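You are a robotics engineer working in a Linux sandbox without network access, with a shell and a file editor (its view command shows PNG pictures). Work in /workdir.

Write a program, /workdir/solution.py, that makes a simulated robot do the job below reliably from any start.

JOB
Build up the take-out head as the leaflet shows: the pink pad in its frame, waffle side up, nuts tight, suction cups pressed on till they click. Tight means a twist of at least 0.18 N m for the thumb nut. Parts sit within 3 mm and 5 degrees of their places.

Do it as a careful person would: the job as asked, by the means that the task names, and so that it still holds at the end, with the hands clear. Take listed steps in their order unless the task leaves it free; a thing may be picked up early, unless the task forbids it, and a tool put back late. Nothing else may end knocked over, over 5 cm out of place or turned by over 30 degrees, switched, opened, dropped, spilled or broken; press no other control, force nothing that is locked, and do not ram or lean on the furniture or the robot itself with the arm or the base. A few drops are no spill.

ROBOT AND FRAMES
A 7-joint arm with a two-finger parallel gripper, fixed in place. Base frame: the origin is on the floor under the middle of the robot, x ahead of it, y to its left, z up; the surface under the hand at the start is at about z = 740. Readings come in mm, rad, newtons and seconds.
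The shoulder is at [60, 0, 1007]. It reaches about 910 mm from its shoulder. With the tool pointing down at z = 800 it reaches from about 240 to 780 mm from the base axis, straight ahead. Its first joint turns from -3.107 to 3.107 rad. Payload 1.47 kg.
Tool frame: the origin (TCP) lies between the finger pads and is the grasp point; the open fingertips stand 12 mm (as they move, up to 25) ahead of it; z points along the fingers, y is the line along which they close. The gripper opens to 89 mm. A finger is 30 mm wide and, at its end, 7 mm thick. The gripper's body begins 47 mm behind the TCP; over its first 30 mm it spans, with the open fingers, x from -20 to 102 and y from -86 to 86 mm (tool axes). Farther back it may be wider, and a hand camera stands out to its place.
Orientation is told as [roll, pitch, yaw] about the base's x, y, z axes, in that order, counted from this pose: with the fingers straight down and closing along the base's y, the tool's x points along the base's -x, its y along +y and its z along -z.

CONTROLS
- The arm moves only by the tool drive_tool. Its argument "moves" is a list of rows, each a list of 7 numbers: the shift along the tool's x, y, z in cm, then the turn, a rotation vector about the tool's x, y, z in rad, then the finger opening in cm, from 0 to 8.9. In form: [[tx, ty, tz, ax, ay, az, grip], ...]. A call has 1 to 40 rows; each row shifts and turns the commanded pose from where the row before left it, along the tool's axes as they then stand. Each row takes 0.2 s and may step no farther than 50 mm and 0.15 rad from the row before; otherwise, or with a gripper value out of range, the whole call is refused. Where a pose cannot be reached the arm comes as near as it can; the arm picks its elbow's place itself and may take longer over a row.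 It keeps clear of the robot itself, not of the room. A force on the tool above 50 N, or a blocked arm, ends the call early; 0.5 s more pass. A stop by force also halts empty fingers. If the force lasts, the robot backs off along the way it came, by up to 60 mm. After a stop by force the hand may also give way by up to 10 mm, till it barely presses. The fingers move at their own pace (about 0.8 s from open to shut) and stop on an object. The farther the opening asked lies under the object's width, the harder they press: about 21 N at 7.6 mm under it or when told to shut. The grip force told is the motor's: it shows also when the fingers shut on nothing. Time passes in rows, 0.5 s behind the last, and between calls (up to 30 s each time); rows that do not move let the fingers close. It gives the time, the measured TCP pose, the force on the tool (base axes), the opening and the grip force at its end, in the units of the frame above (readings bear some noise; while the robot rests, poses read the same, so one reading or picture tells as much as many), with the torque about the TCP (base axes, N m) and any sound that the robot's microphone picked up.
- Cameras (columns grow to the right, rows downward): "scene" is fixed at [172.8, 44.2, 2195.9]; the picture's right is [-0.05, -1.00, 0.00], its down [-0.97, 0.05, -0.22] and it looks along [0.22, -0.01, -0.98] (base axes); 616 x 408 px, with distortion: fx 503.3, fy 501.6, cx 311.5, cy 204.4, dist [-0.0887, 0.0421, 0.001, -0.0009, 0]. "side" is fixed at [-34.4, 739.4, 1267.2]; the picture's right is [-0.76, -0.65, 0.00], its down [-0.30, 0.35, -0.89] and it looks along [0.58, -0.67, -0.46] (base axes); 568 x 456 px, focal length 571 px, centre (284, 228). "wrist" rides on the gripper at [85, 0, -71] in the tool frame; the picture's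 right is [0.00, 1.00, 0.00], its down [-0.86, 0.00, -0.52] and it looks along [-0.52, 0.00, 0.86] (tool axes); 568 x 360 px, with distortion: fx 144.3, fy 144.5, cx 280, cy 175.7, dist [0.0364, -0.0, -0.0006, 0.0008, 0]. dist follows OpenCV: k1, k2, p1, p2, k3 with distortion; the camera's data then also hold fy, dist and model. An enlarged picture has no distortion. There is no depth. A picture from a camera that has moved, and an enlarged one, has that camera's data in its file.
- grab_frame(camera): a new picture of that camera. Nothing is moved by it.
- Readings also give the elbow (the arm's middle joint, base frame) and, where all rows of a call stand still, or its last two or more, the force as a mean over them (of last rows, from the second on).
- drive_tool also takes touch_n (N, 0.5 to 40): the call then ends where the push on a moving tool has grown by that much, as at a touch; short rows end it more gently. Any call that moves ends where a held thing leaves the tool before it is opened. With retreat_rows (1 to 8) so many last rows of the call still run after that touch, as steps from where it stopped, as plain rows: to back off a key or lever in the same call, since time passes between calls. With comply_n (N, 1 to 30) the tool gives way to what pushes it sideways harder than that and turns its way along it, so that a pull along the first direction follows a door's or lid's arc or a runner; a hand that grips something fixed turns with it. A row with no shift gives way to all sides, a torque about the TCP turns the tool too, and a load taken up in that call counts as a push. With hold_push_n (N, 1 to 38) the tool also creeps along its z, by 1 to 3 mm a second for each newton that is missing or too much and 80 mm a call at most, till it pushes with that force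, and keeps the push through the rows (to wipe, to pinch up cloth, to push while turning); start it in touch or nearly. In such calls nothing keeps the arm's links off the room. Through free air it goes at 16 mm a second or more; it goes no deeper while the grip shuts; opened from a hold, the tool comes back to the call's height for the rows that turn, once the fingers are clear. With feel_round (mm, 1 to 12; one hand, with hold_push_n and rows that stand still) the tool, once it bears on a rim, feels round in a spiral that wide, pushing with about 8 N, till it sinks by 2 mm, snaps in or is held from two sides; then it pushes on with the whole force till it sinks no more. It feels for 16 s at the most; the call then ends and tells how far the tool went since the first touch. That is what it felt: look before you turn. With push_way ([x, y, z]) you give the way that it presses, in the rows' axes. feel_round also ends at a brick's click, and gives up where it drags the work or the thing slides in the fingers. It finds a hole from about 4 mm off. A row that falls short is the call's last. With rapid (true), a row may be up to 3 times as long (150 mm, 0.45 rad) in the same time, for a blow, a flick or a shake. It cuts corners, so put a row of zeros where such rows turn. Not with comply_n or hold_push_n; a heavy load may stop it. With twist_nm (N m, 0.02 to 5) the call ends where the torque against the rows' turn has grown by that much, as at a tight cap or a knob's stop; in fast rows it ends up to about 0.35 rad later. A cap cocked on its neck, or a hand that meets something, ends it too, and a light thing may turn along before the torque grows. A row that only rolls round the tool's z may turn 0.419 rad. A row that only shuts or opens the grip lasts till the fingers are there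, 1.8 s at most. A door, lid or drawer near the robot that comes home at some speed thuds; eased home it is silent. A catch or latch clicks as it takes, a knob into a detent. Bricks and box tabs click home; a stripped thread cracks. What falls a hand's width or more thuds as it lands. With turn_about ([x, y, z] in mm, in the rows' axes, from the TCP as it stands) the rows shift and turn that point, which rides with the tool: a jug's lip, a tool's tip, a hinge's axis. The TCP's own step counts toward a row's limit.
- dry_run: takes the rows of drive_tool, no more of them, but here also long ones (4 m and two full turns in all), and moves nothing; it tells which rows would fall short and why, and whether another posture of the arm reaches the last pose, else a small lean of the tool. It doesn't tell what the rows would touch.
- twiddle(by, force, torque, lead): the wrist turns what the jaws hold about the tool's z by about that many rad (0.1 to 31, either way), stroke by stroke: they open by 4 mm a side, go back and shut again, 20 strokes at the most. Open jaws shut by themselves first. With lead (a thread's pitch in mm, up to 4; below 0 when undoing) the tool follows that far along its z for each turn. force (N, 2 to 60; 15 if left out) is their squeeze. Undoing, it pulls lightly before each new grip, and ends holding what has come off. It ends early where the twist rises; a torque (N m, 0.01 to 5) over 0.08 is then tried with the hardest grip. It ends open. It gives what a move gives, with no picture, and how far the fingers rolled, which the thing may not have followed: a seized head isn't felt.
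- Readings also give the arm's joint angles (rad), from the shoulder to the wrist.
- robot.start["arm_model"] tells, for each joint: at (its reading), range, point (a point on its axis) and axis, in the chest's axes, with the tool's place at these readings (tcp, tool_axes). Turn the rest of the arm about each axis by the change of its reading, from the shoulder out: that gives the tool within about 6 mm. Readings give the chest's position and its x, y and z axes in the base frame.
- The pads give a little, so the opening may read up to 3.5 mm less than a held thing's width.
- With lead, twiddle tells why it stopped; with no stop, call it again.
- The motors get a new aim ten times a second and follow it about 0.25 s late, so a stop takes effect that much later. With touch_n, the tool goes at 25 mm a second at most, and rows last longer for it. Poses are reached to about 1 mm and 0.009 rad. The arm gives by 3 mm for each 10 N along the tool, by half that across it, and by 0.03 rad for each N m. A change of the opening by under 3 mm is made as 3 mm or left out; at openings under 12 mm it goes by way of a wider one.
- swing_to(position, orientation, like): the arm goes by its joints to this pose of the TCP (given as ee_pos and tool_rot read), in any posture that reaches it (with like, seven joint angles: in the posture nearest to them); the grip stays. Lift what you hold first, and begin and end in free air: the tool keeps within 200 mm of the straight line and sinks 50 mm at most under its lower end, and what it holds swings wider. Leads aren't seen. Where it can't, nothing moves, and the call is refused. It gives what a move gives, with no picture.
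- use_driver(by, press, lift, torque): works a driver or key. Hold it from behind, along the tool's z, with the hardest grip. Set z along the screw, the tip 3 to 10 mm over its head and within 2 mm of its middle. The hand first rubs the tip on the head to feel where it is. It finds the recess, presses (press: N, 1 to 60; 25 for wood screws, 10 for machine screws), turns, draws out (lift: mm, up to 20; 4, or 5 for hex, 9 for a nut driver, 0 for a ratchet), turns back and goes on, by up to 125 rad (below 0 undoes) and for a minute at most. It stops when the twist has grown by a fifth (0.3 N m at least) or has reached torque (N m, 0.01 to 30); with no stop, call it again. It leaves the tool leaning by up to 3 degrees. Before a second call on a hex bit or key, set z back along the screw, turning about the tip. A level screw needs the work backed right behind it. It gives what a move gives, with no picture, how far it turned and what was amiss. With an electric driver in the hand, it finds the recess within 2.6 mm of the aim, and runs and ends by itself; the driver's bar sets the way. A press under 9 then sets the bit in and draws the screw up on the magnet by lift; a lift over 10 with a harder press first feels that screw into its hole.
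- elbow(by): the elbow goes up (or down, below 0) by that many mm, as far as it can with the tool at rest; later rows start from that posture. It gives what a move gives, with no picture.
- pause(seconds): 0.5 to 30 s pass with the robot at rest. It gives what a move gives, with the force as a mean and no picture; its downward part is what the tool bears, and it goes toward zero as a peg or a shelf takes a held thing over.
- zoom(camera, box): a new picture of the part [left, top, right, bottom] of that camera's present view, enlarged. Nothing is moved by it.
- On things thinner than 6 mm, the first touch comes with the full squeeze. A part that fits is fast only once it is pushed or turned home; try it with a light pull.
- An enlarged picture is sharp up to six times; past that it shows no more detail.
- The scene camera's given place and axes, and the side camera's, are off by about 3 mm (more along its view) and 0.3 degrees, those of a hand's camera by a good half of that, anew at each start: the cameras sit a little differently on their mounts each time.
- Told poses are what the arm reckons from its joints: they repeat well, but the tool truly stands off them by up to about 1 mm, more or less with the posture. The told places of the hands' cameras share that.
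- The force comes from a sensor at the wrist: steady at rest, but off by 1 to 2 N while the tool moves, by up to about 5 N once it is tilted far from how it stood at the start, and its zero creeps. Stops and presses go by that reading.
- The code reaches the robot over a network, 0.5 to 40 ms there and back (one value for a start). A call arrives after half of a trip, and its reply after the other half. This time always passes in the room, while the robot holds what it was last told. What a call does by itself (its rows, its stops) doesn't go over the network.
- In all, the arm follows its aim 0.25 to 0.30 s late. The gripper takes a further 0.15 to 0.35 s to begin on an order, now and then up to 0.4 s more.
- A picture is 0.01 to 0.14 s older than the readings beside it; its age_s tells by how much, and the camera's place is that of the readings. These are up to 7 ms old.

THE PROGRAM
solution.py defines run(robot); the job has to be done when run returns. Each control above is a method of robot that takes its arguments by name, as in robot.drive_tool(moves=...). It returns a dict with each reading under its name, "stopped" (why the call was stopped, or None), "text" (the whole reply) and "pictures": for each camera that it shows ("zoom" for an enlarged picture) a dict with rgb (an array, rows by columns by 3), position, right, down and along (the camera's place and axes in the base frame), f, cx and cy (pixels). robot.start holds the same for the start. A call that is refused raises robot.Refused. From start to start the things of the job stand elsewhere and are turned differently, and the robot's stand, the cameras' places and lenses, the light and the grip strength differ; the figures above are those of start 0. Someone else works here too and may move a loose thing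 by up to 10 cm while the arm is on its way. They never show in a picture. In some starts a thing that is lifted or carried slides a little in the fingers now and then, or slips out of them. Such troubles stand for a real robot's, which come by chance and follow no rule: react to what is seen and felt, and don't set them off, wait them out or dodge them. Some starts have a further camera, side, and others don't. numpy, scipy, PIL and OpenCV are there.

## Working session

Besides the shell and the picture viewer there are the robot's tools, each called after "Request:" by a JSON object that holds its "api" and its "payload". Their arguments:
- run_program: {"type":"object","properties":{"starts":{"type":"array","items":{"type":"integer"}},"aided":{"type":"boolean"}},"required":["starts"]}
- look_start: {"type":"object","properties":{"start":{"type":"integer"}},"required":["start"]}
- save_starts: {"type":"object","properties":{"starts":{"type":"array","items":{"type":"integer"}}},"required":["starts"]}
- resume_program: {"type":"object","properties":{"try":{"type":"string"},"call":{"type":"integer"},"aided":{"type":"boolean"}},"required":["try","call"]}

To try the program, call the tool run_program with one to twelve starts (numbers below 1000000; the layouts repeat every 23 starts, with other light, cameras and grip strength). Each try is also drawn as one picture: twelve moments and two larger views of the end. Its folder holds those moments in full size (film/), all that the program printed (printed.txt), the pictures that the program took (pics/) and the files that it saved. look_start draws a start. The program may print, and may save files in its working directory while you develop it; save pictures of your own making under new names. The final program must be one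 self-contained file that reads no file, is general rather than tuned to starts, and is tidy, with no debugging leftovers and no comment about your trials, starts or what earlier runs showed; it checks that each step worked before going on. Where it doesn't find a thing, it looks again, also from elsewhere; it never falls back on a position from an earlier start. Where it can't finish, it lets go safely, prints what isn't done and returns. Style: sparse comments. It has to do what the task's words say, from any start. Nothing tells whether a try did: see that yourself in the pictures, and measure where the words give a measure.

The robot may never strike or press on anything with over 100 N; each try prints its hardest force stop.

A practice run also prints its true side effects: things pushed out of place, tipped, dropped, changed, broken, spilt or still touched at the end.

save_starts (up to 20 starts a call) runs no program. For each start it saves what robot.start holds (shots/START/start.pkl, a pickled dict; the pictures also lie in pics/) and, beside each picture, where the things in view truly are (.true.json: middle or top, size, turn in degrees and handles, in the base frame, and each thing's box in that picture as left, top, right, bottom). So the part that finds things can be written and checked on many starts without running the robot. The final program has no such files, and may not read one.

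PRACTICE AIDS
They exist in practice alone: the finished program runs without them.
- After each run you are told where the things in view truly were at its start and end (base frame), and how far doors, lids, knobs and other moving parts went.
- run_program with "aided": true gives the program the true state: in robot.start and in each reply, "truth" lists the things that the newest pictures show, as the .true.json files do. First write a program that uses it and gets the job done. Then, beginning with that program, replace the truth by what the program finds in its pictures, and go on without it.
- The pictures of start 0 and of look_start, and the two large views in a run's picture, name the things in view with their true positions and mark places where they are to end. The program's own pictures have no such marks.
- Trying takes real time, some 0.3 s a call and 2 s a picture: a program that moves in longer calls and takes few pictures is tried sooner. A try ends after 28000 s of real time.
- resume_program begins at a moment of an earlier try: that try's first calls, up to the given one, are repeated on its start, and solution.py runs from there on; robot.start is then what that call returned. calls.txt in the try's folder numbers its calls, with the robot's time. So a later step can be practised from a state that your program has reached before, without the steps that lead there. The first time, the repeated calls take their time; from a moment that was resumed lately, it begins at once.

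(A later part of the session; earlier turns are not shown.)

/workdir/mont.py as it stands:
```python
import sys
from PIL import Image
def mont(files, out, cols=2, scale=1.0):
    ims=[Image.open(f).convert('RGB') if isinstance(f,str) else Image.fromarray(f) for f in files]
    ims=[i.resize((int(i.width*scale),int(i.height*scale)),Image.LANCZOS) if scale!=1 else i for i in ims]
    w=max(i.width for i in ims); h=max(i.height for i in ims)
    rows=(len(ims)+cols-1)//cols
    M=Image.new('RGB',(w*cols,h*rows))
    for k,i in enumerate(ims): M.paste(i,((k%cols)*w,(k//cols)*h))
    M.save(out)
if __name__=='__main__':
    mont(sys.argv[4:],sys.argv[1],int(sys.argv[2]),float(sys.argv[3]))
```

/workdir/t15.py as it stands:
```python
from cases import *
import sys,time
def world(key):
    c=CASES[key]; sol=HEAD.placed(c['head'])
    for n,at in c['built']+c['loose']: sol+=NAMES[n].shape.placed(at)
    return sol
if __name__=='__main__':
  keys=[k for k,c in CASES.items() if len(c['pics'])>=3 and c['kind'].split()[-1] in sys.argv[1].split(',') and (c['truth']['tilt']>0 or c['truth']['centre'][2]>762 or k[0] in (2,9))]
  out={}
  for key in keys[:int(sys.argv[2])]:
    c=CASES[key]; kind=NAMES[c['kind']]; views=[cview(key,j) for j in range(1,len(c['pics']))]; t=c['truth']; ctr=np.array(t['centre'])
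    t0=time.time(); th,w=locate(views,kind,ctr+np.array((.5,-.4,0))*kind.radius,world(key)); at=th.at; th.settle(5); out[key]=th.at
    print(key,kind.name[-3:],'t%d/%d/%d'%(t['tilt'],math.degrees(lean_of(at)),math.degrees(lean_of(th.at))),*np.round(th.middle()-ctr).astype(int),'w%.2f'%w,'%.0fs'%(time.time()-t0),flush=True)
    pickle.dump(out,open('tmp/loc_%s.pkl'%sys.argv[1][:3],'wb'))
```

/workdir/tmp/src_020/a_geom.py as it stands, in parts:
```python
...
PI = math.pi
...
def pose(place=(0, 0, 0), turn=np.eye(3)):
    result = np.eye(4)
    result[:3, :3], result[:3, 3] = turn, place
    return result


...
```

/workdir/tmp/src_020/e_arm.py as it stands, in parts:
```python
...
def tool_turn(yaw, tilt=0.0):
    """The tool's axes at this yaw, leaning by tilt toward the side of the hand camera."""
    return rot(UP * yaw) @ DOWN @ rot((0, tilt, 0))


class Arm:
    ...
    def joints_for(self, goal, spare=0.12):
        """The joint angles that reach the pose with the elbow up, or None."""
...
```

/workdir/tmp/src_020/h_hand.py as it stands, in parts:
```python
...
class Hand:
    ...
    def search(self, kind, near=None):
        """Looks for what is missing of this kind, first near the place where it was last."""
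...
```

```bash
cd /workdir && python summ.py 021 48 28 | cut -c1-3000; cat t19.py; cat dev.py | head -60
```

```text
== start 48 upd  |46 plate: rub  |94 pad:  |123 frame:  |158 nut: tight  |292 nut: tight fetch(arm) set_down [T@448 the cup arm slipped out of the fingers] search upd upd loc(arm 694.3,82.0,750.8 up-0.0 w1.41) fetch(arm) [T@526 the arm was stopped: stopped in row 6: the force on the tool changed by as much as was asked; the commanded pose now lies on the row's line, as far along as the tool got] fetch(arm) [T@541 the arm was stopped: stopped in row 6: the force on the tool changed by as much as was asked; the commanded pose now lies on the row's line, as far along as the tool got] fetch(arm) [T@555 the arm was stopped: stopped in row 6: the force on the tool changed by as much as was asked; the commanded pose now lies on the row's line, as far along as the tool got] fetch(arm) [T@570 the arm was stopped: stopped in row 6: the force on the tool changed by as much as was asked; the commanded pose now lies on the row's line, as far along as the tool got] fetch(arm) [T@585 the arm was stopped: stopped in row 6: the force on the tool changed by as much as was asked; the commanded pose now lies on the row's line, as far along as the tool got] fetch(arm) [T@600 the arm was stopped: stopped in row 6: the force on the tool changed by as much as was asked; the commanded pose now lies on the row's line, as far along as the tool got] fetch(arm) [T@615 the arm was stopped: stopped in row 6: the force on the tool changed by as much as was asked; the commanded pose now lies on the row's line, as far along as the tool got] fetch(arm) [T@630 the arm was stopped: stopped in row 6: the force on the tool changed by as much as was asked; the commanded pose now lies on the row's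 line, as far along as the tool got] fetch(arm) [T@644 the arm was stopped: stopped in row 6: the force on the tool changed by as much as was asked; the commanded pose now lies on the row's line, as far along as the tool got] fetch(arm) [T@660 the arm was stopped: stopped in row 6: the force on the tool changed by as much as was asked; the commanded pose now lies on the row's line, as far along as the tool got] fetch(arm) [T@675 the arm was stopped: stopped in row 6: the force on the tool changed by as much as was asked; the commanded pose now lies on the row's line, as far along as the tool got]
== start 28 upd  |42 plate:  |85 pad: fetch(pad) set_down  |147 frame: e0.79  |180 nut: tight  |316 nut: tight fetch(cup) set_down  |491 arm: [T@507 the cup arm slipped out of the fingers] search upd upd loc(arm 623.2,231.9,786.2 up-1.0 w0.79)  |544 arm: fetch(arm) drag(arm) e0.75 [T@579 the cup arm is hemmed in]  |583 arm: fetch(arm) drag(arm) e0.75 [T@606 the cup arm is hemmed in]  |610 arm: fetch(arm) drag(arm) e0.75 [T@631 the cup arm is hemmed in]  |635 arm: fetch(arm) drag(arm) e0.72 [T@652 the cup arm is hemmed in]  |656 arm: fetch(arm) set_down fetch(arm) drag(arm) e0.71 e0.62 [T@722 the cup arm is hemmed in]  |725 arm: rub! rub! rub! rub! rub! rub! rub! rub! rub! rub! rub! [T@892 the cup arm doesn't go into its place] set_down [T@897 the cup arm slipped out of the fingers] search upd loc(arm 451.4,234.5,742.2 up1.0 w1.36)  |919 arm: rub! rub! rub! rub! rub! rub! rub! rub! rub! rub! rub! [T@1110 the cup arm doesn't go into its place] set_down  |1126 arm: rub! rub! rub! rub! rub! rub! rub! rub! rub! rub! rub! [T@1284 the cup arm doesn't go into its place] set_down  |1301 arm: rub! rub! rub! rub! rub! rub! rub! rub! rub! rub! rub! [T@1465 the cup arm doesn't go into its place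] set_down  |1482 arm: rub! rub! rub! rub! rub! rub! rub! rub! rub! rub! rub! [T@1645 the cup arm doesn't go into its place] set_down heard:thud [T@1650 the cup arm slipped out of the fingers] search upd loc(arm 426.8,235.9,741.7 up1.0 w1.34)
from t15 import *
class R: start=pickle.load(open('shots/0/start.pkl','rb'))
arm=Arm(R)
poses={}
for f in ('nut','fra'): poses.update(pickle.load(open(f'tmp/loc_{f}.pkl','rb')))
def plan(bench,th,tag):
    out=[]; t0=time.time()
    for step in range(5):
        if not th.fallen(): break
        bench.loose.append(th); way=bench.choose(th,any_ways); bench.loose.remove(th)
        if way is None:
            bench.loose.append(th); way=bench.choose(th,bench.handles); out.append('DRAG %s'%(way and (np.round(apply(way.tools[0],(0,0,25))-th.middle()).tolist(),len(list(bench.slides(th,way.tools[0],way.opening,range(30,241,30))))),)); break
        tool=bench.parking(th,way,th.middle())
        if tool is None: out.append('NO PARK'); break
        l1,l2=arm.split(way.tools[0])[0],arm.split(tool)[0]; hold=inverse(th.at)@way.tools[0]
        new=tool@inverse(way.tools[0])@th.at; th=Thing(th.kind,new); lift=th.foot(); th.settle(30)
        tip=apply(hold,(0,0,fingertip(way.opening-SPARE)))
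        out.append('pick(%d,%d) put %d lift %.0f tip%s->%d'%(*np.degrees(l1[:2]),math.degrees(l2[1]),lift,np.round(tip).astype(int).tolist(),math.degrees(lean_of(th.at))))
    print(tag,'; '.join(out),'%.0fs'%(time.time()-t0),flush=True)
def bench_of(c):
    b=Bench(arm); b.head,b.leaflet=c['head'],c['leaflet']; b.loose=[Thing(NAMES[n],at) for n,at in c['loose']]; b.built=[Thing(NAMES[n],at) for n,at in c['built']]; return b
if __name__=='__main__':
  for key,at in poses.items():
    c=CASES[key]; th=Thing(NAMES[c['kind']],at)
    if th.fallen(): plan(bench_of(c),th,'%s %s t%d r%d'%(key,th.kind.name[-3:],math.degrees(lean_of(at)),arm.distance(at[:3,3])))
import pickle, glob
from mont import mont
for f in sorted(glob.glob('/workdir/src/[a-y]_*.py')): exec(open(f).read())
def overlay(view, items, gamma=.55, scale=2, crop=False):
    img=((view.rgb/255.)**gamma*255).astype(np.uint8); img=cv2.resize(img,None,fx=scale,fy=scale,interpolation=cv2.INTER_CUBIC); allp=[]
    for shape,at,covers in items:
        t=Trace(view,shape,inverse(view.at)@at,covers,3); o,w=t.peaks()
        for p,oo,ww in zip(t.pixels,o,w):
            q=((p+.5)*scale-.5)*8
            cv2.circle(img,(int(q[0]),int(q[1])),8,(0,255,0) if ww>.5 and abs(oo)<1.3 else (255,0,0),-1,cv2.LINE_AA,3); allp.append(q/8)
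    if crop and allp:
        a=np.array(allp); lo=np.maximum(a.min(0)-25,0).astype(int); hi=(a.max(0)+25).astype(int); img=img[lo[1]:hi[1],lo[0]:hi[0]]
    return np.ascontiguousarray(img)
import json
from PIL import Image
def pics(run):
    return sorted(glob.glob(f'{run}/pics/*_zoom.png'),key=lambda f:int(f.split('/')[-1].split('_')[0]))
def loadpic(f):
    d=json.load(open(f[:-4]+'.json')); d['rgb']=np.array(Image.open(f).convert('RGB')); return d
def gam(rgb,g=.6): return ((rgb/255.)**g*255).astype(np.uint8)
def loadview(run,n,mount=None):
    d=pickle.load(open(f'{run}/views.pkl','rb'))[n]; p=loadpic(pics(run)[n])
    v=View(p,d['at'] if mount is None else d['arm']@mount,hand_shape(d['gap']).placed(d['arm']) if d['camera']=='wrist' else ()); v.arm=d['arm']; v.gap=d['gap']; return v
M0=pose((84.22,-1.13,-70.31),Rotation.from_matrix([[.0021,-.8551,-.5184],[1,.0033,-.0014],[.0029,-.5184,.8551]]).as_matrix())
def show(run,ns,cols=3,size=(426,270),out='/workdir/tmp/a.png'):
    ims=[cv2.resize(gam(loadview(run,n).rgb) if not isinstance(n,np.ndarray) else n,size,interpolation=cv2.INTER_AREA) for n in ns]
    for i,n in zip(ims,ns):
        if not isinstance(n,np.ndarray): cv2.putText(i,str(n),(4,16),0,.55,(255,255,0),1,cv2.LINE_AA)
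    mont(ims,out,cols)
```

```bash
cd /workdir && grep -n "LOCATE\|TROUBLE\|APPROACH\|LOOSE" runs/021_start48/log.txt | sed -n 18,50p | cut -c1-330
```

```text
452:APPROACH <cup arm [693.9 82.3 749.7 y1.349 l1.571]> . -> Way([647.0 43.5 769.0 y-0.222 l0.942] 23.0 [-48.2 -19.3 37.2 y-1.571 l0.628])
454:TROUBLE in clear_arms_way the arm was stopped: stopped in row 6: the force on the tool changed by as much as was asked; the commanded pose now lies on the row's line, as far along as the tool got
468:APPROACH <cup arm [694.0 82.1 749.7 y1.348 l1.571]> . -> Way([647.1 43.3 769.0 y-0.223 l0.942] 23.0 [-48.2 -19.3 37.2 y-1.571 l0.628])
470:TROUBLE in clear_arms_way the arm was stopped: stopped in row 6: the force on the tool changed by as much as was asked; the commanded pose now lies on the row's line, as far along as the tool got
484:APPROACH <cup arm [694.0 82.1 749.8 y1.347 l1.571]> . -> Way([647.2 43.3 769.0 y-0.224 l0.942] 23.0 [-48.2 -19.2 37.1 y-1.571 l0.628])
486:TROUBLE in clear_arms_way the arm was stopped: stopped in row 6: the force on the tool changed by as much as was asked; the commanded pose now lies on the row's line, as far along as the tool got
500:APPROACH <cup arm [694.0 82.1 749.8 y1.348 l1.571]> . -> Way([647.1 43.3 769.0 y-0.223 l0.942] 23.0 [-48.2 -19.2 37.1 y-1.571 l0.628])
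502:TROUBLE in clear_arms_way the arm was stopped: stopped in row 6: the force on the tool changed by as much as was asked; the commanded pose now lies on the row's line, as far along as the tool got
516:APPROACH <cup arm [694.0 82.0 749.8 y1.348 l1.571]> . -> Way([647.1 43.3 769.0 y-0.223 l0.942] 23.0 [-48.2 -19.2 37.1 y-1.571 l0.628])
518:TROUBLE in clear_arms_way the arm was stopped: stopped in row 6: the force on the tool changed by as much as was asked; the commanded pose now lies on the row's line, as far along as the tool got
532:APPROACH <cup arm [693.7 82.2 749.8 y1.349 l1.571]> . -> Way([646.9 43.3 769.0 y-0.222 l0.942] 23.0 [-48.2 -19.2 37.2 y-1.571 l0.628])
534:TROUBLE in clear_arms_way the arm was stopped: stopped in row 6: the force on the tool changed by as much as was asked; the commanded pose now lies on the row's line, as far along as the tool got
548:APPROACH <cup arm [693.9 82.3 749.9 y1.349 l1.571]> . -> Way([647.1 43.4 769.0 y-0.221 l0.942] 23.0 [-48.2 -19.2 37.1 y-1.571 l0.628])
550:TROUBLE in clear_arms_way the arm was stopped: stopped in row 6: the force on the tool changed by as much as was asked; the commanded pose now lies on the row's line, as far along as the tool got
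564:APPROACH <cup arm [693.9 82.0 749.9 y1.350 l1.571]> . -> Way([647.2 43.1 769.0 y-0.221 l0.942] 23.0 [-48.2 -19.2 37.1 y-1.571 l0.628])
566:TROUBLE in clear_arms_way the arm was stopped: stopped in row 6: the force on the tool changed by as much as was asked; the commanded pose now lies on the row's line, as far along as the tool got
```

```bash
cd /workdir && for f in runs/01[59]_start*/log.txt runs/021_start*/log.txt; do python - "$f" <<'EOT'
import sys,re
f=sys.argv[1]; q=[(int(re.search(r' t(\d+)',l).group(1)),float(re.search(r'q3 (\S+)',l).group(1)),l) for l in open(f) if ' q3 ' in l]
b=[x for x in q if abs(x[1])>1.6]
if b:
    print(f,len(b),'of',len(q),'t',b[0][0],'-',b[-1][0],'end',q[-1][0],q[-1][1])
    i=q.index(b[0])
    for x in q[max(0,i-2):i+2]: print('    ',x[2].strip()[:170])
EOT
done; python -c "
import pickle
s=pickle.load(open('shots/0/start.pkl','rb')); print(s['arm_model']['range'])"
```

```text
runs/019_start23/log.txt 234 of 894 t 947 - 1520 end 1744 -0.43
     #565 dr 4  t943 170.7 -73.1 902.8 | 0.0 -0.01 0.84 F 0.1 0.5 0.4 Mz 0.0 g 36.0 0.0 q3 0.48
     #566 dr 1  t944 170.6 -73.1 902.7 | 0.0 -0.01 0.84 F 0.1 0.5 0.4 Mz 0.01 g 36.0 0.1 q3 0.48
     #567 dr 11  t947 599.3 -274.1 910.3 | 0.0 0.01 1.06 F 0.4 0.4 0.4 Mz 0.0 g 30.0 0.0 q3 2.05
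     #568 el 0 by=150 t948 598.2 -275.8 910.4 | 0.0 0.0 1.05 F 0.1 0.5 0.0 Mz -0.01 g 30.0 0.1 q3 2.4
runs/021_start28/log.txt 308 of 915 t 15 - 671 end 1710 -0.21
     #2 dr 12  t4 251.7 -268.7 1020.1 | -0.01 0.0 2.19 F -0.4 -0.2 0.4 Mz 0.01 g 88.7 0.1 q3 0.11
     #3 dr 3  t5 252.4 -268.5 1020.7 | 0.0 0.0 2.19 F -0.1 -0.1 0.0 Mz 0.0 g 88.7 0.0 q3 0.12
     #14 dr 17  t15 619.1 374.5 882.0 | 0.0 0.01 1.39 F -0.1 0.0 0.3 Mz 0.0 g 60.1 0.0 q3 2.21
     #15 el 0 by=150 t16 619.5 373.9 882.8 | 0.0 0.01 1.39 F 0.0 0.0 0.1 Mz 0.0 g 60.1 0.0 q3 2.68
runs/021_start48/log.txt 331 of 334 t 14 - 686 end 686 2.34
     #2 dr 11  t4 251.3 -268.4 1019.7 | -0.0 -0.0 2.19 F 0.4 0.1 0.2 Mz 0.0 g 88.8 0.1 q3 0.2
     #3 dr 3  t5 252.1 -268.6 1020.3 | 0.0 0.0 2.19 F 0.0 -0.4 0.1 Mz -0.01 g 88.8 0.0 q3 0.2
     #14 dr 15  t14 617.7 279.1 882.9 | 0.0 0.01 1.26 F 0.2 -0.4 0.2 Mz 0.01 g 60.1 0.0 q3 2.07
     #15 el 0 by=150 t16 617.3 280.1 883.1 | -0.0 0.01 1.27 F -0.1 0.1 0.4 Mz 0.0 g 60.1 0.0 q3 2.9
runs/021_start54/log.txt 554 of 557 t 14 - 1037 end 1037 2.36
     #2 dr 10  t4 251.8 -269.1 1019.8 | 0.0 0.0 2.2 F 0.0 -0.5 -0.3 Mz 0.0 g 88.8 0.1 q3 0.17
     #3 dr 3  t5 252.4 -268.0 1019.5 | 0.0 0.0 2.19 F 0.0 -0.1 -0.3 Mz 0.0 g 88.8 0.2 q3 0.18
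     #14 dr 16  t14 624.3 279.0 884.5 | 0.0 0.0 1.26 F 0.5 -1.1 0.0 Mz -0.01 g 60.1 0.1 q3 2.15
     #15 el 0 by=150 t15 623.9 278.7 885.0 | 0.0 -0.0 1.26 F 0.6 -0.2 -0.1 Mz 0.0 g 60.1 0.2 q3 2.73
[[-3.05433, 3.05433], [-2.02458, 2.05949], [-3.05433, 3.05433], [-0.05236, 3.15905], [-3.05433, 3.05433], [-1.65806, 3.10669], [-3.05433, 3.05433]]
```

```bash
cd /workdir && cat > t22.py <<'EOT'
from dev import *
class R: start=pickle.load(open('shots/0/start.pkl','rb'))
arm=Arm(R)
for z in (760,885,950,1020,1080):
    out=[]
    for r in (220,260,300,330,380,430,480,550):
        j=arm.joints_for(pose((60+r,0,z),tool_turn(PI)))
        out.append('%d:%s'%(r,'--' if j is None else '%.2f'%j[1]))
    print(z,*out)
for tilt in (0.5,0.9):
  for z in (885,950):
    out=[]
    for r in (300,330,380,430,480,550,620):
        j=arm.joints_for(pose((60+r,0,z),tool_turn(PI,tilt)))
        out.append('%d:%s'%(r,'--' if j is None else '%.2f'%j[1]))
    print(tilt,z,*out)
EOT
python t22.py; grep -h "^  #[1-9] \|^  #1[0-9] " runs/021_start54/log.txt | grep -v zoom | cut -c1-150; grep -n "#1[45]\|#2 \|#3 " runs/021_start54/calls.txt | head
```

```text
760 220:-- 260:-0.18 300:-0.06 330:0.02 380:0.15 430:0.27 480:0.39 550:0.56
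885 220:-0.88 260:-0.66 300:-0.48 330:-0.36 380:-0.18 430:-0.02 480:0.13 550:0.35
950 220:-0.94 260:-0.75 300:-0.58 330:-0.46 380:-0.28 430:-0.11 480:0.05 550:0.28
1020 220:-0.94 260:-0.77 300:-0.62 330:-0.51 380:-0.33 430:-0.16 480:0.01 550:0.25
1080 220:-0.89 260:-0.75 300:-0.61 330:-0.50 380:-0.33 430:-0.17 480:0.00 550:0.26
0.5 885 300:-- 330:-- 380:-- 430:-- 480:-- 550:0.15 620:0.34
0.5 950 300:-- 330:-0.87 380:-0.61 430:-0.39 480:-0.21 550:0.02 620:0.23
0.9 885 300:-- 330:-- 380:-- 430:-- 480:-- 550:-- 620:--
0.9 950 300:-- 330:-- 380:-- 430:-- 480:-- 550:-- 620:--
  #1 dr 3  t1 349.1 -113.6 1109.4 | 0.0 -0.0 0.9 F 0.0 0.1 0.4 Mz 0.0 g 88.8 0.0 q3 0.62  
  #2 dr 10  t4 251.8 -269.1 1019.8 | 0.0 0.0 2.2 F 0.0 -0.5 -0.3 Mz 0.0 g 88.8 0.1 q3 0.17  
  #3 dr 3  t5 252.4 -268.0 1019.5 | 0.0 0.0 2.19 F 0.0 -0.1 -0.3 Mz 0.0 g 88.8 0.2 q3 0.18  
  #14 dr 16  t14 624.3 279.0 884.5 | 0.0 0.0 1.26 F 0.5 -1.1 0.0 Mz -0.01 g 60.1 0.1 q3 2.15  
  #15 el 0 by=150 t15 623.9 278.7 885.0 | 0.0 -0.0 1.26 F 0.6 -0.2 -0.1 Mz 0.0 g 60.1 0.2 q3 2.73  
  #16 dr 3  t16 622.8 279.4 885.0 | -0.01 0.0 1.26 F 0.1 -0.3 0.0 Mz 0.0 g 60.1 0.1 q3 2.72  
  #18 dr 11  t19 623.4 158.8 885.2 | -0.0 0.0 2.63 F 0.0 -0.1 -0.5 Mz -0.01 g 60.1 0.0 q3 2.58  
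  #19 dr 3  t20 624.0 159.7 884.9 | -0.0 0.0 2.63 F -0.2 -0.3 -0.5 Mz -0.01 g 60.1 0.0 q3 2.58  
```

```bash
cd /workdir && for s in 34 53; do n=$(grep -n "fingers missed" runs/021_start$s/log.txt | head -1 | cut -d: -f1); sed -n "$((n-12)),$((n+22))p" runs/021_start$s/log.txt | cut -c1-190; echo ----; done
```

```text
  #332 zoom wrist pic 52
EXAMINE <cup arm [620.1 328.5 768.1 y3.138 l0.000]> [620.1 328.2 768.2 y3.140 l0.000] -> ([619.9 328.4 768.3 y3.137 l0.006] 0.82)
SCREW [619.7 112.2 782.2 y1.569 l0.000] 14.5
PICK <thumb nut [717.3 -95.1 740.0 y3.142 l0.000]> [619.7 112.2 782.2 y1.569 l0.000]
  #333 dr 11  t543 717.5 -93.8 885.2 | -0.0 0.0 2.36 F -0.2 0.2 -0.2 Mz 0.0 g 35.1 0.0 q3 -0.05  
  #334 dr 5  t544 717.3 -95.7 824.0 | 0.0 0.0 2.35 F -0.4 0.1 0.0 Mz -0.01 g 35.1 0.0 q3 -0.06  
  #335 zoom wrist pic 53
EXAMINE <thumb nut [717.3 -95.1 740.0 y3.142 l0.000]> [717.3 -95.1 740.0 y3.142 l0.000] -> ([716.1 -95.6 740.0 y3.142 l0.000] 0.83)
  #336 dr 1  t546 716.0 -97.0 809.5 | 0.0 0.0 2.35 F -0.4 0.1 0.3 Mz -0.01 g 35.1 0.1 q3 -0.05  
APPROACH <thumb nut [716.1 -95.6 740.0 y3.142 l0.000]> . -> Way([716.1 -95.6 776.3 y-0.785 l0.000] 35.0 [0.0 0.0 36.3 y3.142 l0.000])
  #337 dr 7 touch_n=5 t548 716.5 -96.4 776.1 | 0.0 0.0 2.35 F -0.4 0.0 0.3 Mz 0.0 g 35.1 0.1 q3 -0.05  
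  #338 dr 2  t549 716.5 -96.4 776.1 | 0.0 0.0 2.35 F -0.3 0.1 0.2 Mz 0.0 g 0.0 19.9 q3 -0.05  
TROUBLE in screw the fingers missed the thumb nut
CLEAR_HAND
  #339 dr 2  t551 716.4 -96.4 776.1 | 0.0 0.0 2.35 F -0.4 0.1 0.2 Mz -0.01 g 6.0 0.1 q3 -0.05  
  #340 dr 4  t552 716.7 -95.8 806.5 | 0.0 0.0 2.35 F -0.4 0.1 -0.3 Mz -0.01 g 6.0 0.1 q3 -0.06  
  #341 dr 4  t553 716.6 -95.5 884.8 | 0.0 0.0 2.35 F -0.1 0.4 0.0 Mz -0.01 g 6.0 0.0 q3 -0.06  
SCREW [619.7 112.2 782.2 y1.569 l0.000] 14.5
PICK <thumb nut [569.3 -281.1 740.0 y1.571 l0.000]> [619.7 112.2 782.2 y1.569 l0.000]
  #342 dr 7  t556 571.3 -281.1 885.4 | 0.0 0.0 2.1 F 0.2 0.4 0.1 Mz 0.0 g 34.8 0.0 q3 -0.19  
  #343 dr 5  t558 568.9 -281.6 824.4 | 0.0 -0.0 2.09 F -0.4 0.1 0.1 Mz 0.0 g 34.8 0.1 q3 -0.18  
  #344 zoom wrist pic 54
EXAMINE <thumb nut [569.3 -281.1 740.0 y1.571 l0.000]> [569.3 -281.1 740.0 y1.571 l0.000] -> ([567.6 -281.3 740.0 y1.571 l0.000] 0.85)
  #345 dr 1  t559 567.6 -282.2 808.0 | 0.0 -0.0 2.09 F -0.4 0.3 0.1 Mz -0.01 g 34.8 0.1 q3 -0.18  
APPROACH <thumb nut [567.6 -281.3 740.0 y1.571 l0.000]> . -> Way([567.6 -281.3 776.3 y-1.047 l0.000] 35.0 [0.0 0.0 36.3 y3.142 l0.000])
  #346 dr 7 touch_n=5 t561 567.3 -280.9 775.8 | 0.0 -0.0 2.09 F -0.3 0.2 0.2 Mz -0.01 g 34.8 0.1 q3 -0.14  
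  #347 dr 2  t562 567.9 -281.7 775.8 | -0.01 -0.01 2.09 F -0.5 0.3 0.4 Mz -0.02 g 26.1 28.2 q3 -0.13  
  #348 zoom wrist pic 55
IN_HAND [-0.3 0.0 35.8 y-2.618 l0.005] -> ([-0.4 0.1 35.8 y-2.618 l0.005] 0.88)
  #349 dr 3  t564 567.3 -281.7 815.7 | 0.0 0.0 2.1 F -0.3 0.2 -0.8 Mz -0.01 g 26.1 28.4 q3 -0.14  
INSERT [619.7 112.2 782.2 y1.569 l0.000] 14.5 12.0 3.0
  #350 dr 16  t568 619.5 110.9 885.6 | -0.0 0.0 2.88 F -0.2 0.0 -0.5 Mz -0.02 g 26.1 28.3 q3 0.13  
  #351 dr 4  t569 619.7 112.7 858.8 | 0.0 0.0 2.88 F -0.4 0.3 -0.6 Mz 0.0 g 26.1 28.2 q3 0.13  
  #352 zoom wrist pic 56
IN_HAND [-0.4 0.1 39.8 y-2.618 l0.005] -> ([-0.4 0.2 35.9 y-2.618 l0.006] 0.85)
----
EXAMINE <suction cup [571.9 10.7 798.2 y2.530 l0.000]> [571.1 10.7 798.3 y3.142 l0.000] -> ([571.6 11.1 798.7 y-3.142 l0.010] 0.94)
PLUG [667.5 10.9 798.3 y0.000 l0.000]
PICK <suction cup [766.3 -141.8 740.0 y-3.142 l0.000]> [667.5 10.9 798.3 y0.000 l0.000]
  #523 dr 7  t839 756.8 -139.1 884.5 | -0.0 -0.0 -1.57 F 0.2 0.5 0.7 Mz 0.02 g 35.5 0.0 q3 0.25  
  #524 el 0 by=150 t840 756.8 -138.9 885.0 | -0.0 -0.0 -1.57 F 0.2 0.7 0.5 Mz 0.02 g 35.5 0.1 q3 0.25  
  #525 dr 5  t841 766.3 -141.2 817.4 | -0.0 -0.0 -1.57 F 0.1 0.5 0.7 Mz 0.02 g 35.5 0.0 q3 0.24  
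  #526 zoom wrist pic 75
EXAMINE <suction cup [766.3 -141.8 740.0 y-3.142 l0.000]> [766.3 -141.8 740.0 y-3.142 l0.000] -> ([766.0 -141.2 740.2 y-3.142 l0.000] 0.91)
  #527 dr 1  t842 765.7 -141.6 800.7 | 0.0 0.0 -1.57 F 0.1 0.4 0.3 Mz 0.02 g 35.5 0.0 q3 0.25  
APPROACH <suction cup [766.0 -141.2 740.2 y-3.142 l0.000]> . -> Way([766.0 -141.2 768.9 y1.571 l0.000] 36.0 [0.0 0.0 28.8 y3.142 l0.000])
  #528 dr 7 touch_n=5 t844 765.8 -141.2 769.2 | 0.0 0.0 -1.57 F 0.5 0.9 0.1 Mz 0.01 g 35.5 0.1 q3 0.24  
  #529 dr 2  t846 765.9 -141.2 769.2 | 0.0 0.0 -1.58 F 0.7 0.7 0.5 Mz 0.02 g 0.0 22.9 q3 0.24  
TROUBLE in plug the fingers missed the suction cup
CLEAR_HAND
  #530 dr 2  t847 765.9 -141.2 769.3 | 0.0 0.0 -1.58 F 0.8 0.6 0.6 Mz 0.02 g 6.0 0.0 q3 0.24  
  #531 dr 4  t849 766.4 -141.2 799.3 | 0.0 0.0 -1.58 F 0.5 0.9 0.4 Mz 0.01 g 6.0 0.0 q3 0.24  
  #532 dr 4  t850 756.7 -138.5 885.8 | 0.0 0.0 -1.58 F 0.5 0.0 1.6 Mz 0.02 g 6.0 0.1 q3 0.25  
PLUG [667.5 10.9 798.3 y0.000 l0.000]
PICK <suction cup [762.4 -263.1 740.0 y-3.142 l0.000]> [667.5 10.9 798.3 y0.000 l0.000]
  #533 dr 17  t855 756.0 -264.7 885.6 | 0.0 0.17 -2.88 F 0.3 0.0 1.6 Mz 0.01 g 36.0 0.1 q3 0.07  
  #534 dr 5  t857 756.6 -264.6 815.9 | 0.0 0.17 -2.88 F 0.4 0.3 0.6 Mz 0.01 g 36.0 0.0 q3 0.07  
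  #535 zoom wrist pic 76
EXAMINE <suction cup [762.4 -263.1 740.0 y-3.142 l0.000]> [762.4 -263.1 740.0 y-3.142 l0.000] -> ([761.8 -261.5 740.1 y3.142 l0.000] 0.9)
  #536 dr 1  t859 757.4 -262.8 801.3 | -0.0 0.18 -2.88 F 0.4 0.5 0.5 Mz 0.0 g 36.0 0.0 q3 0.07  
APPROACH <suction cup [761.8 -261.5 740.1 y3.142 l0.000]> . -> Way([759.6 -262.1 769.1 y0.262 l0.170] 36.0 [2.2 0.0 29.0 y3.142 l0.170])
  #537 dr 7 touch_n=5 t861 759.5 -262.0 768.1 | -0.0 0.17 -2.88 F 0.2 0.2 0.6 Mz 0.02 g 36.0 0.1 q3 0.07  
  #538 dr 2  t862 759.6 -262.0 768.4 | 0.0 0.17 -2.88 F 0.5 0.0 1.3 Mz 0.01 g 22.3 28.3 q3 0.07  
  #539 zoom wrist pic 77
IN_HAND [-2.6 0.0 28.3 y-2.876 l0.169] -> ([-3.0 -0.0 28.2 y-2.876 l0.169] 0.68)
  #540 dr 3  t864 760.1 -262.2 809.0 | -0.0 0.17 -2.88 F 0.7 0.4 0.9 Mz 0.0 g 22.3 27.7 q3 0.07  
INSERT [667.5 10.9 798.3 y0.000 l0.000] 8.0 4.0 14.0
  #541 dr 12  t867 666.1 10.1 885.2 | -0.0 0.17 -2.62 F 0.3 0.3 0.3 Mz 0.01 g 22.3 27.5 q3 0.19  
  #542 dr 3  t868 665.3 9.5 868.2 | -0.0 0.17 -2.62 F 0.3 0.5 0.3 Mz -0.01 g 22.3 28.1 q3 0.18  
  #543 zoom wrist pic 78
IN_HAND [-3.6 -0.0 32.1 y-2.876 l0.169] -> ([-2.9 -0.2 28.0 y-2.876 l0.168] 0.66)
----
```

```bash
cd /workdir && grep -n -A6 "PICK <thumb nut \[716" runs/021_start34/log.txt | cut -c1-170;  grep -n -A9 "PICK <suction cup \[766.0" runs/021_start53/log.txt | cut -c1-170; sed -n '/#337/,/#341/p' runs/021_start34/log.txt | head -0; grep -n "^33[6-9]\|^34[01]" runs/021_start34/calls.txt | cut -c1-200; grep -c "" runs/021_start34/printed.txt; cat runs/021_start34/printed.txt | cut -c1-200
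```

```text
563:PICK <thumb nut [716.1 -95.6 740.0 y3.142 l0.000]> [620.1 328.2 782.2 y1.569 l0.000]
564-  #429 dr 8  t703 715.8 -95.8 885.7 | -0.0 0.0 -1.57 F -0.5 0.1 -0.1 Mz 0.0 g 34.8 0.1 q3 0.25  
565-  #430 dr 5  t705 716.0 -95.8 824.3 | -0.0 0.0 -1.57 F -0.3 0.1 -0.1 Mz 0.0 g 34.8 0.0 q3 0.24  
566-  #431 zoom wrist pic 65
567-EXAMINE <thumb nut [716.1 -95.6 740.0 y3.142 l0.000]> [716.1 -95.6 740.0 y3.142 l0.000] -> ([717.2 -91.5 740.0 y3.142 l0.000] 0.01)
568-TROUBLE in screw the thumb nut wasn't where it had been
569-CLEAR_HAND
763:PICK <suction cup [766.0 -141.2 740.2 y-3.142 l0.000]> [668.2 226.4 798.3 y0.000 l0.000]
764-  #586 dr 11  t922 756.2 -139.3 884.7 | 0.0 0.0 -2.36 F -0.4 0.7 0.5 Mz 0.01 g 35.5 0.1 q3 0.12  
765-  #587 dr 5  t924 766.2 -141.0 816.7 | -0.0 0.0 -2.35 F 0.5 0.8 0.4 Mz 0.01 g 35.5 0.1 q3 0.11  
766-  #588 zoom wrist pic 84
767-EXAMINE <suction cup [766.0 -141.2 740.2 y-3.142 l0.000]> [766.0 -141.2 740.2 y-3.142 l0.000] -> ([773.4 -138.8 740.2 y3.142 l0.000] 0.25)
768-TROUBLE in plug the suction cup wasn't where it had been
769-CLEAR_HAND
770-  #589 dr 2  t926 766.1 -140.9 816.5 | -0.0 0.0 -2.35 F 0.5 0.9 0.4 Mz 0.0 g 41.5 0.1 q3 0.11  
771-  #590 dr 4  t927 765.2 -141.2 845.6 | -0.0 0.0 -2.35 F 0.1 0.7 0.5 Mz 0.0 g 41.5 0.0 q3 0.11  
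772-  #591 dr 2  t928 756.4 -139.1 884.4 | -0.0 0.0 -2.35 F 0.2 0.7 0.4 Mz 0.01 g 41.5 0.0 q3 0.1  
336:336 545.6 s drive_tool
337:337 547.6 s drive_tool
338:338 549.2 s drive_tool
339:339 550.6 s drive_tool
340:340 552.0 s drive_tool
341:341 553.4 s drive_tool
3
Trouble: the fingers missed the thumb nut.
Trouble: the thumb nut wasn't where it had been.
The take-out head is built.
```

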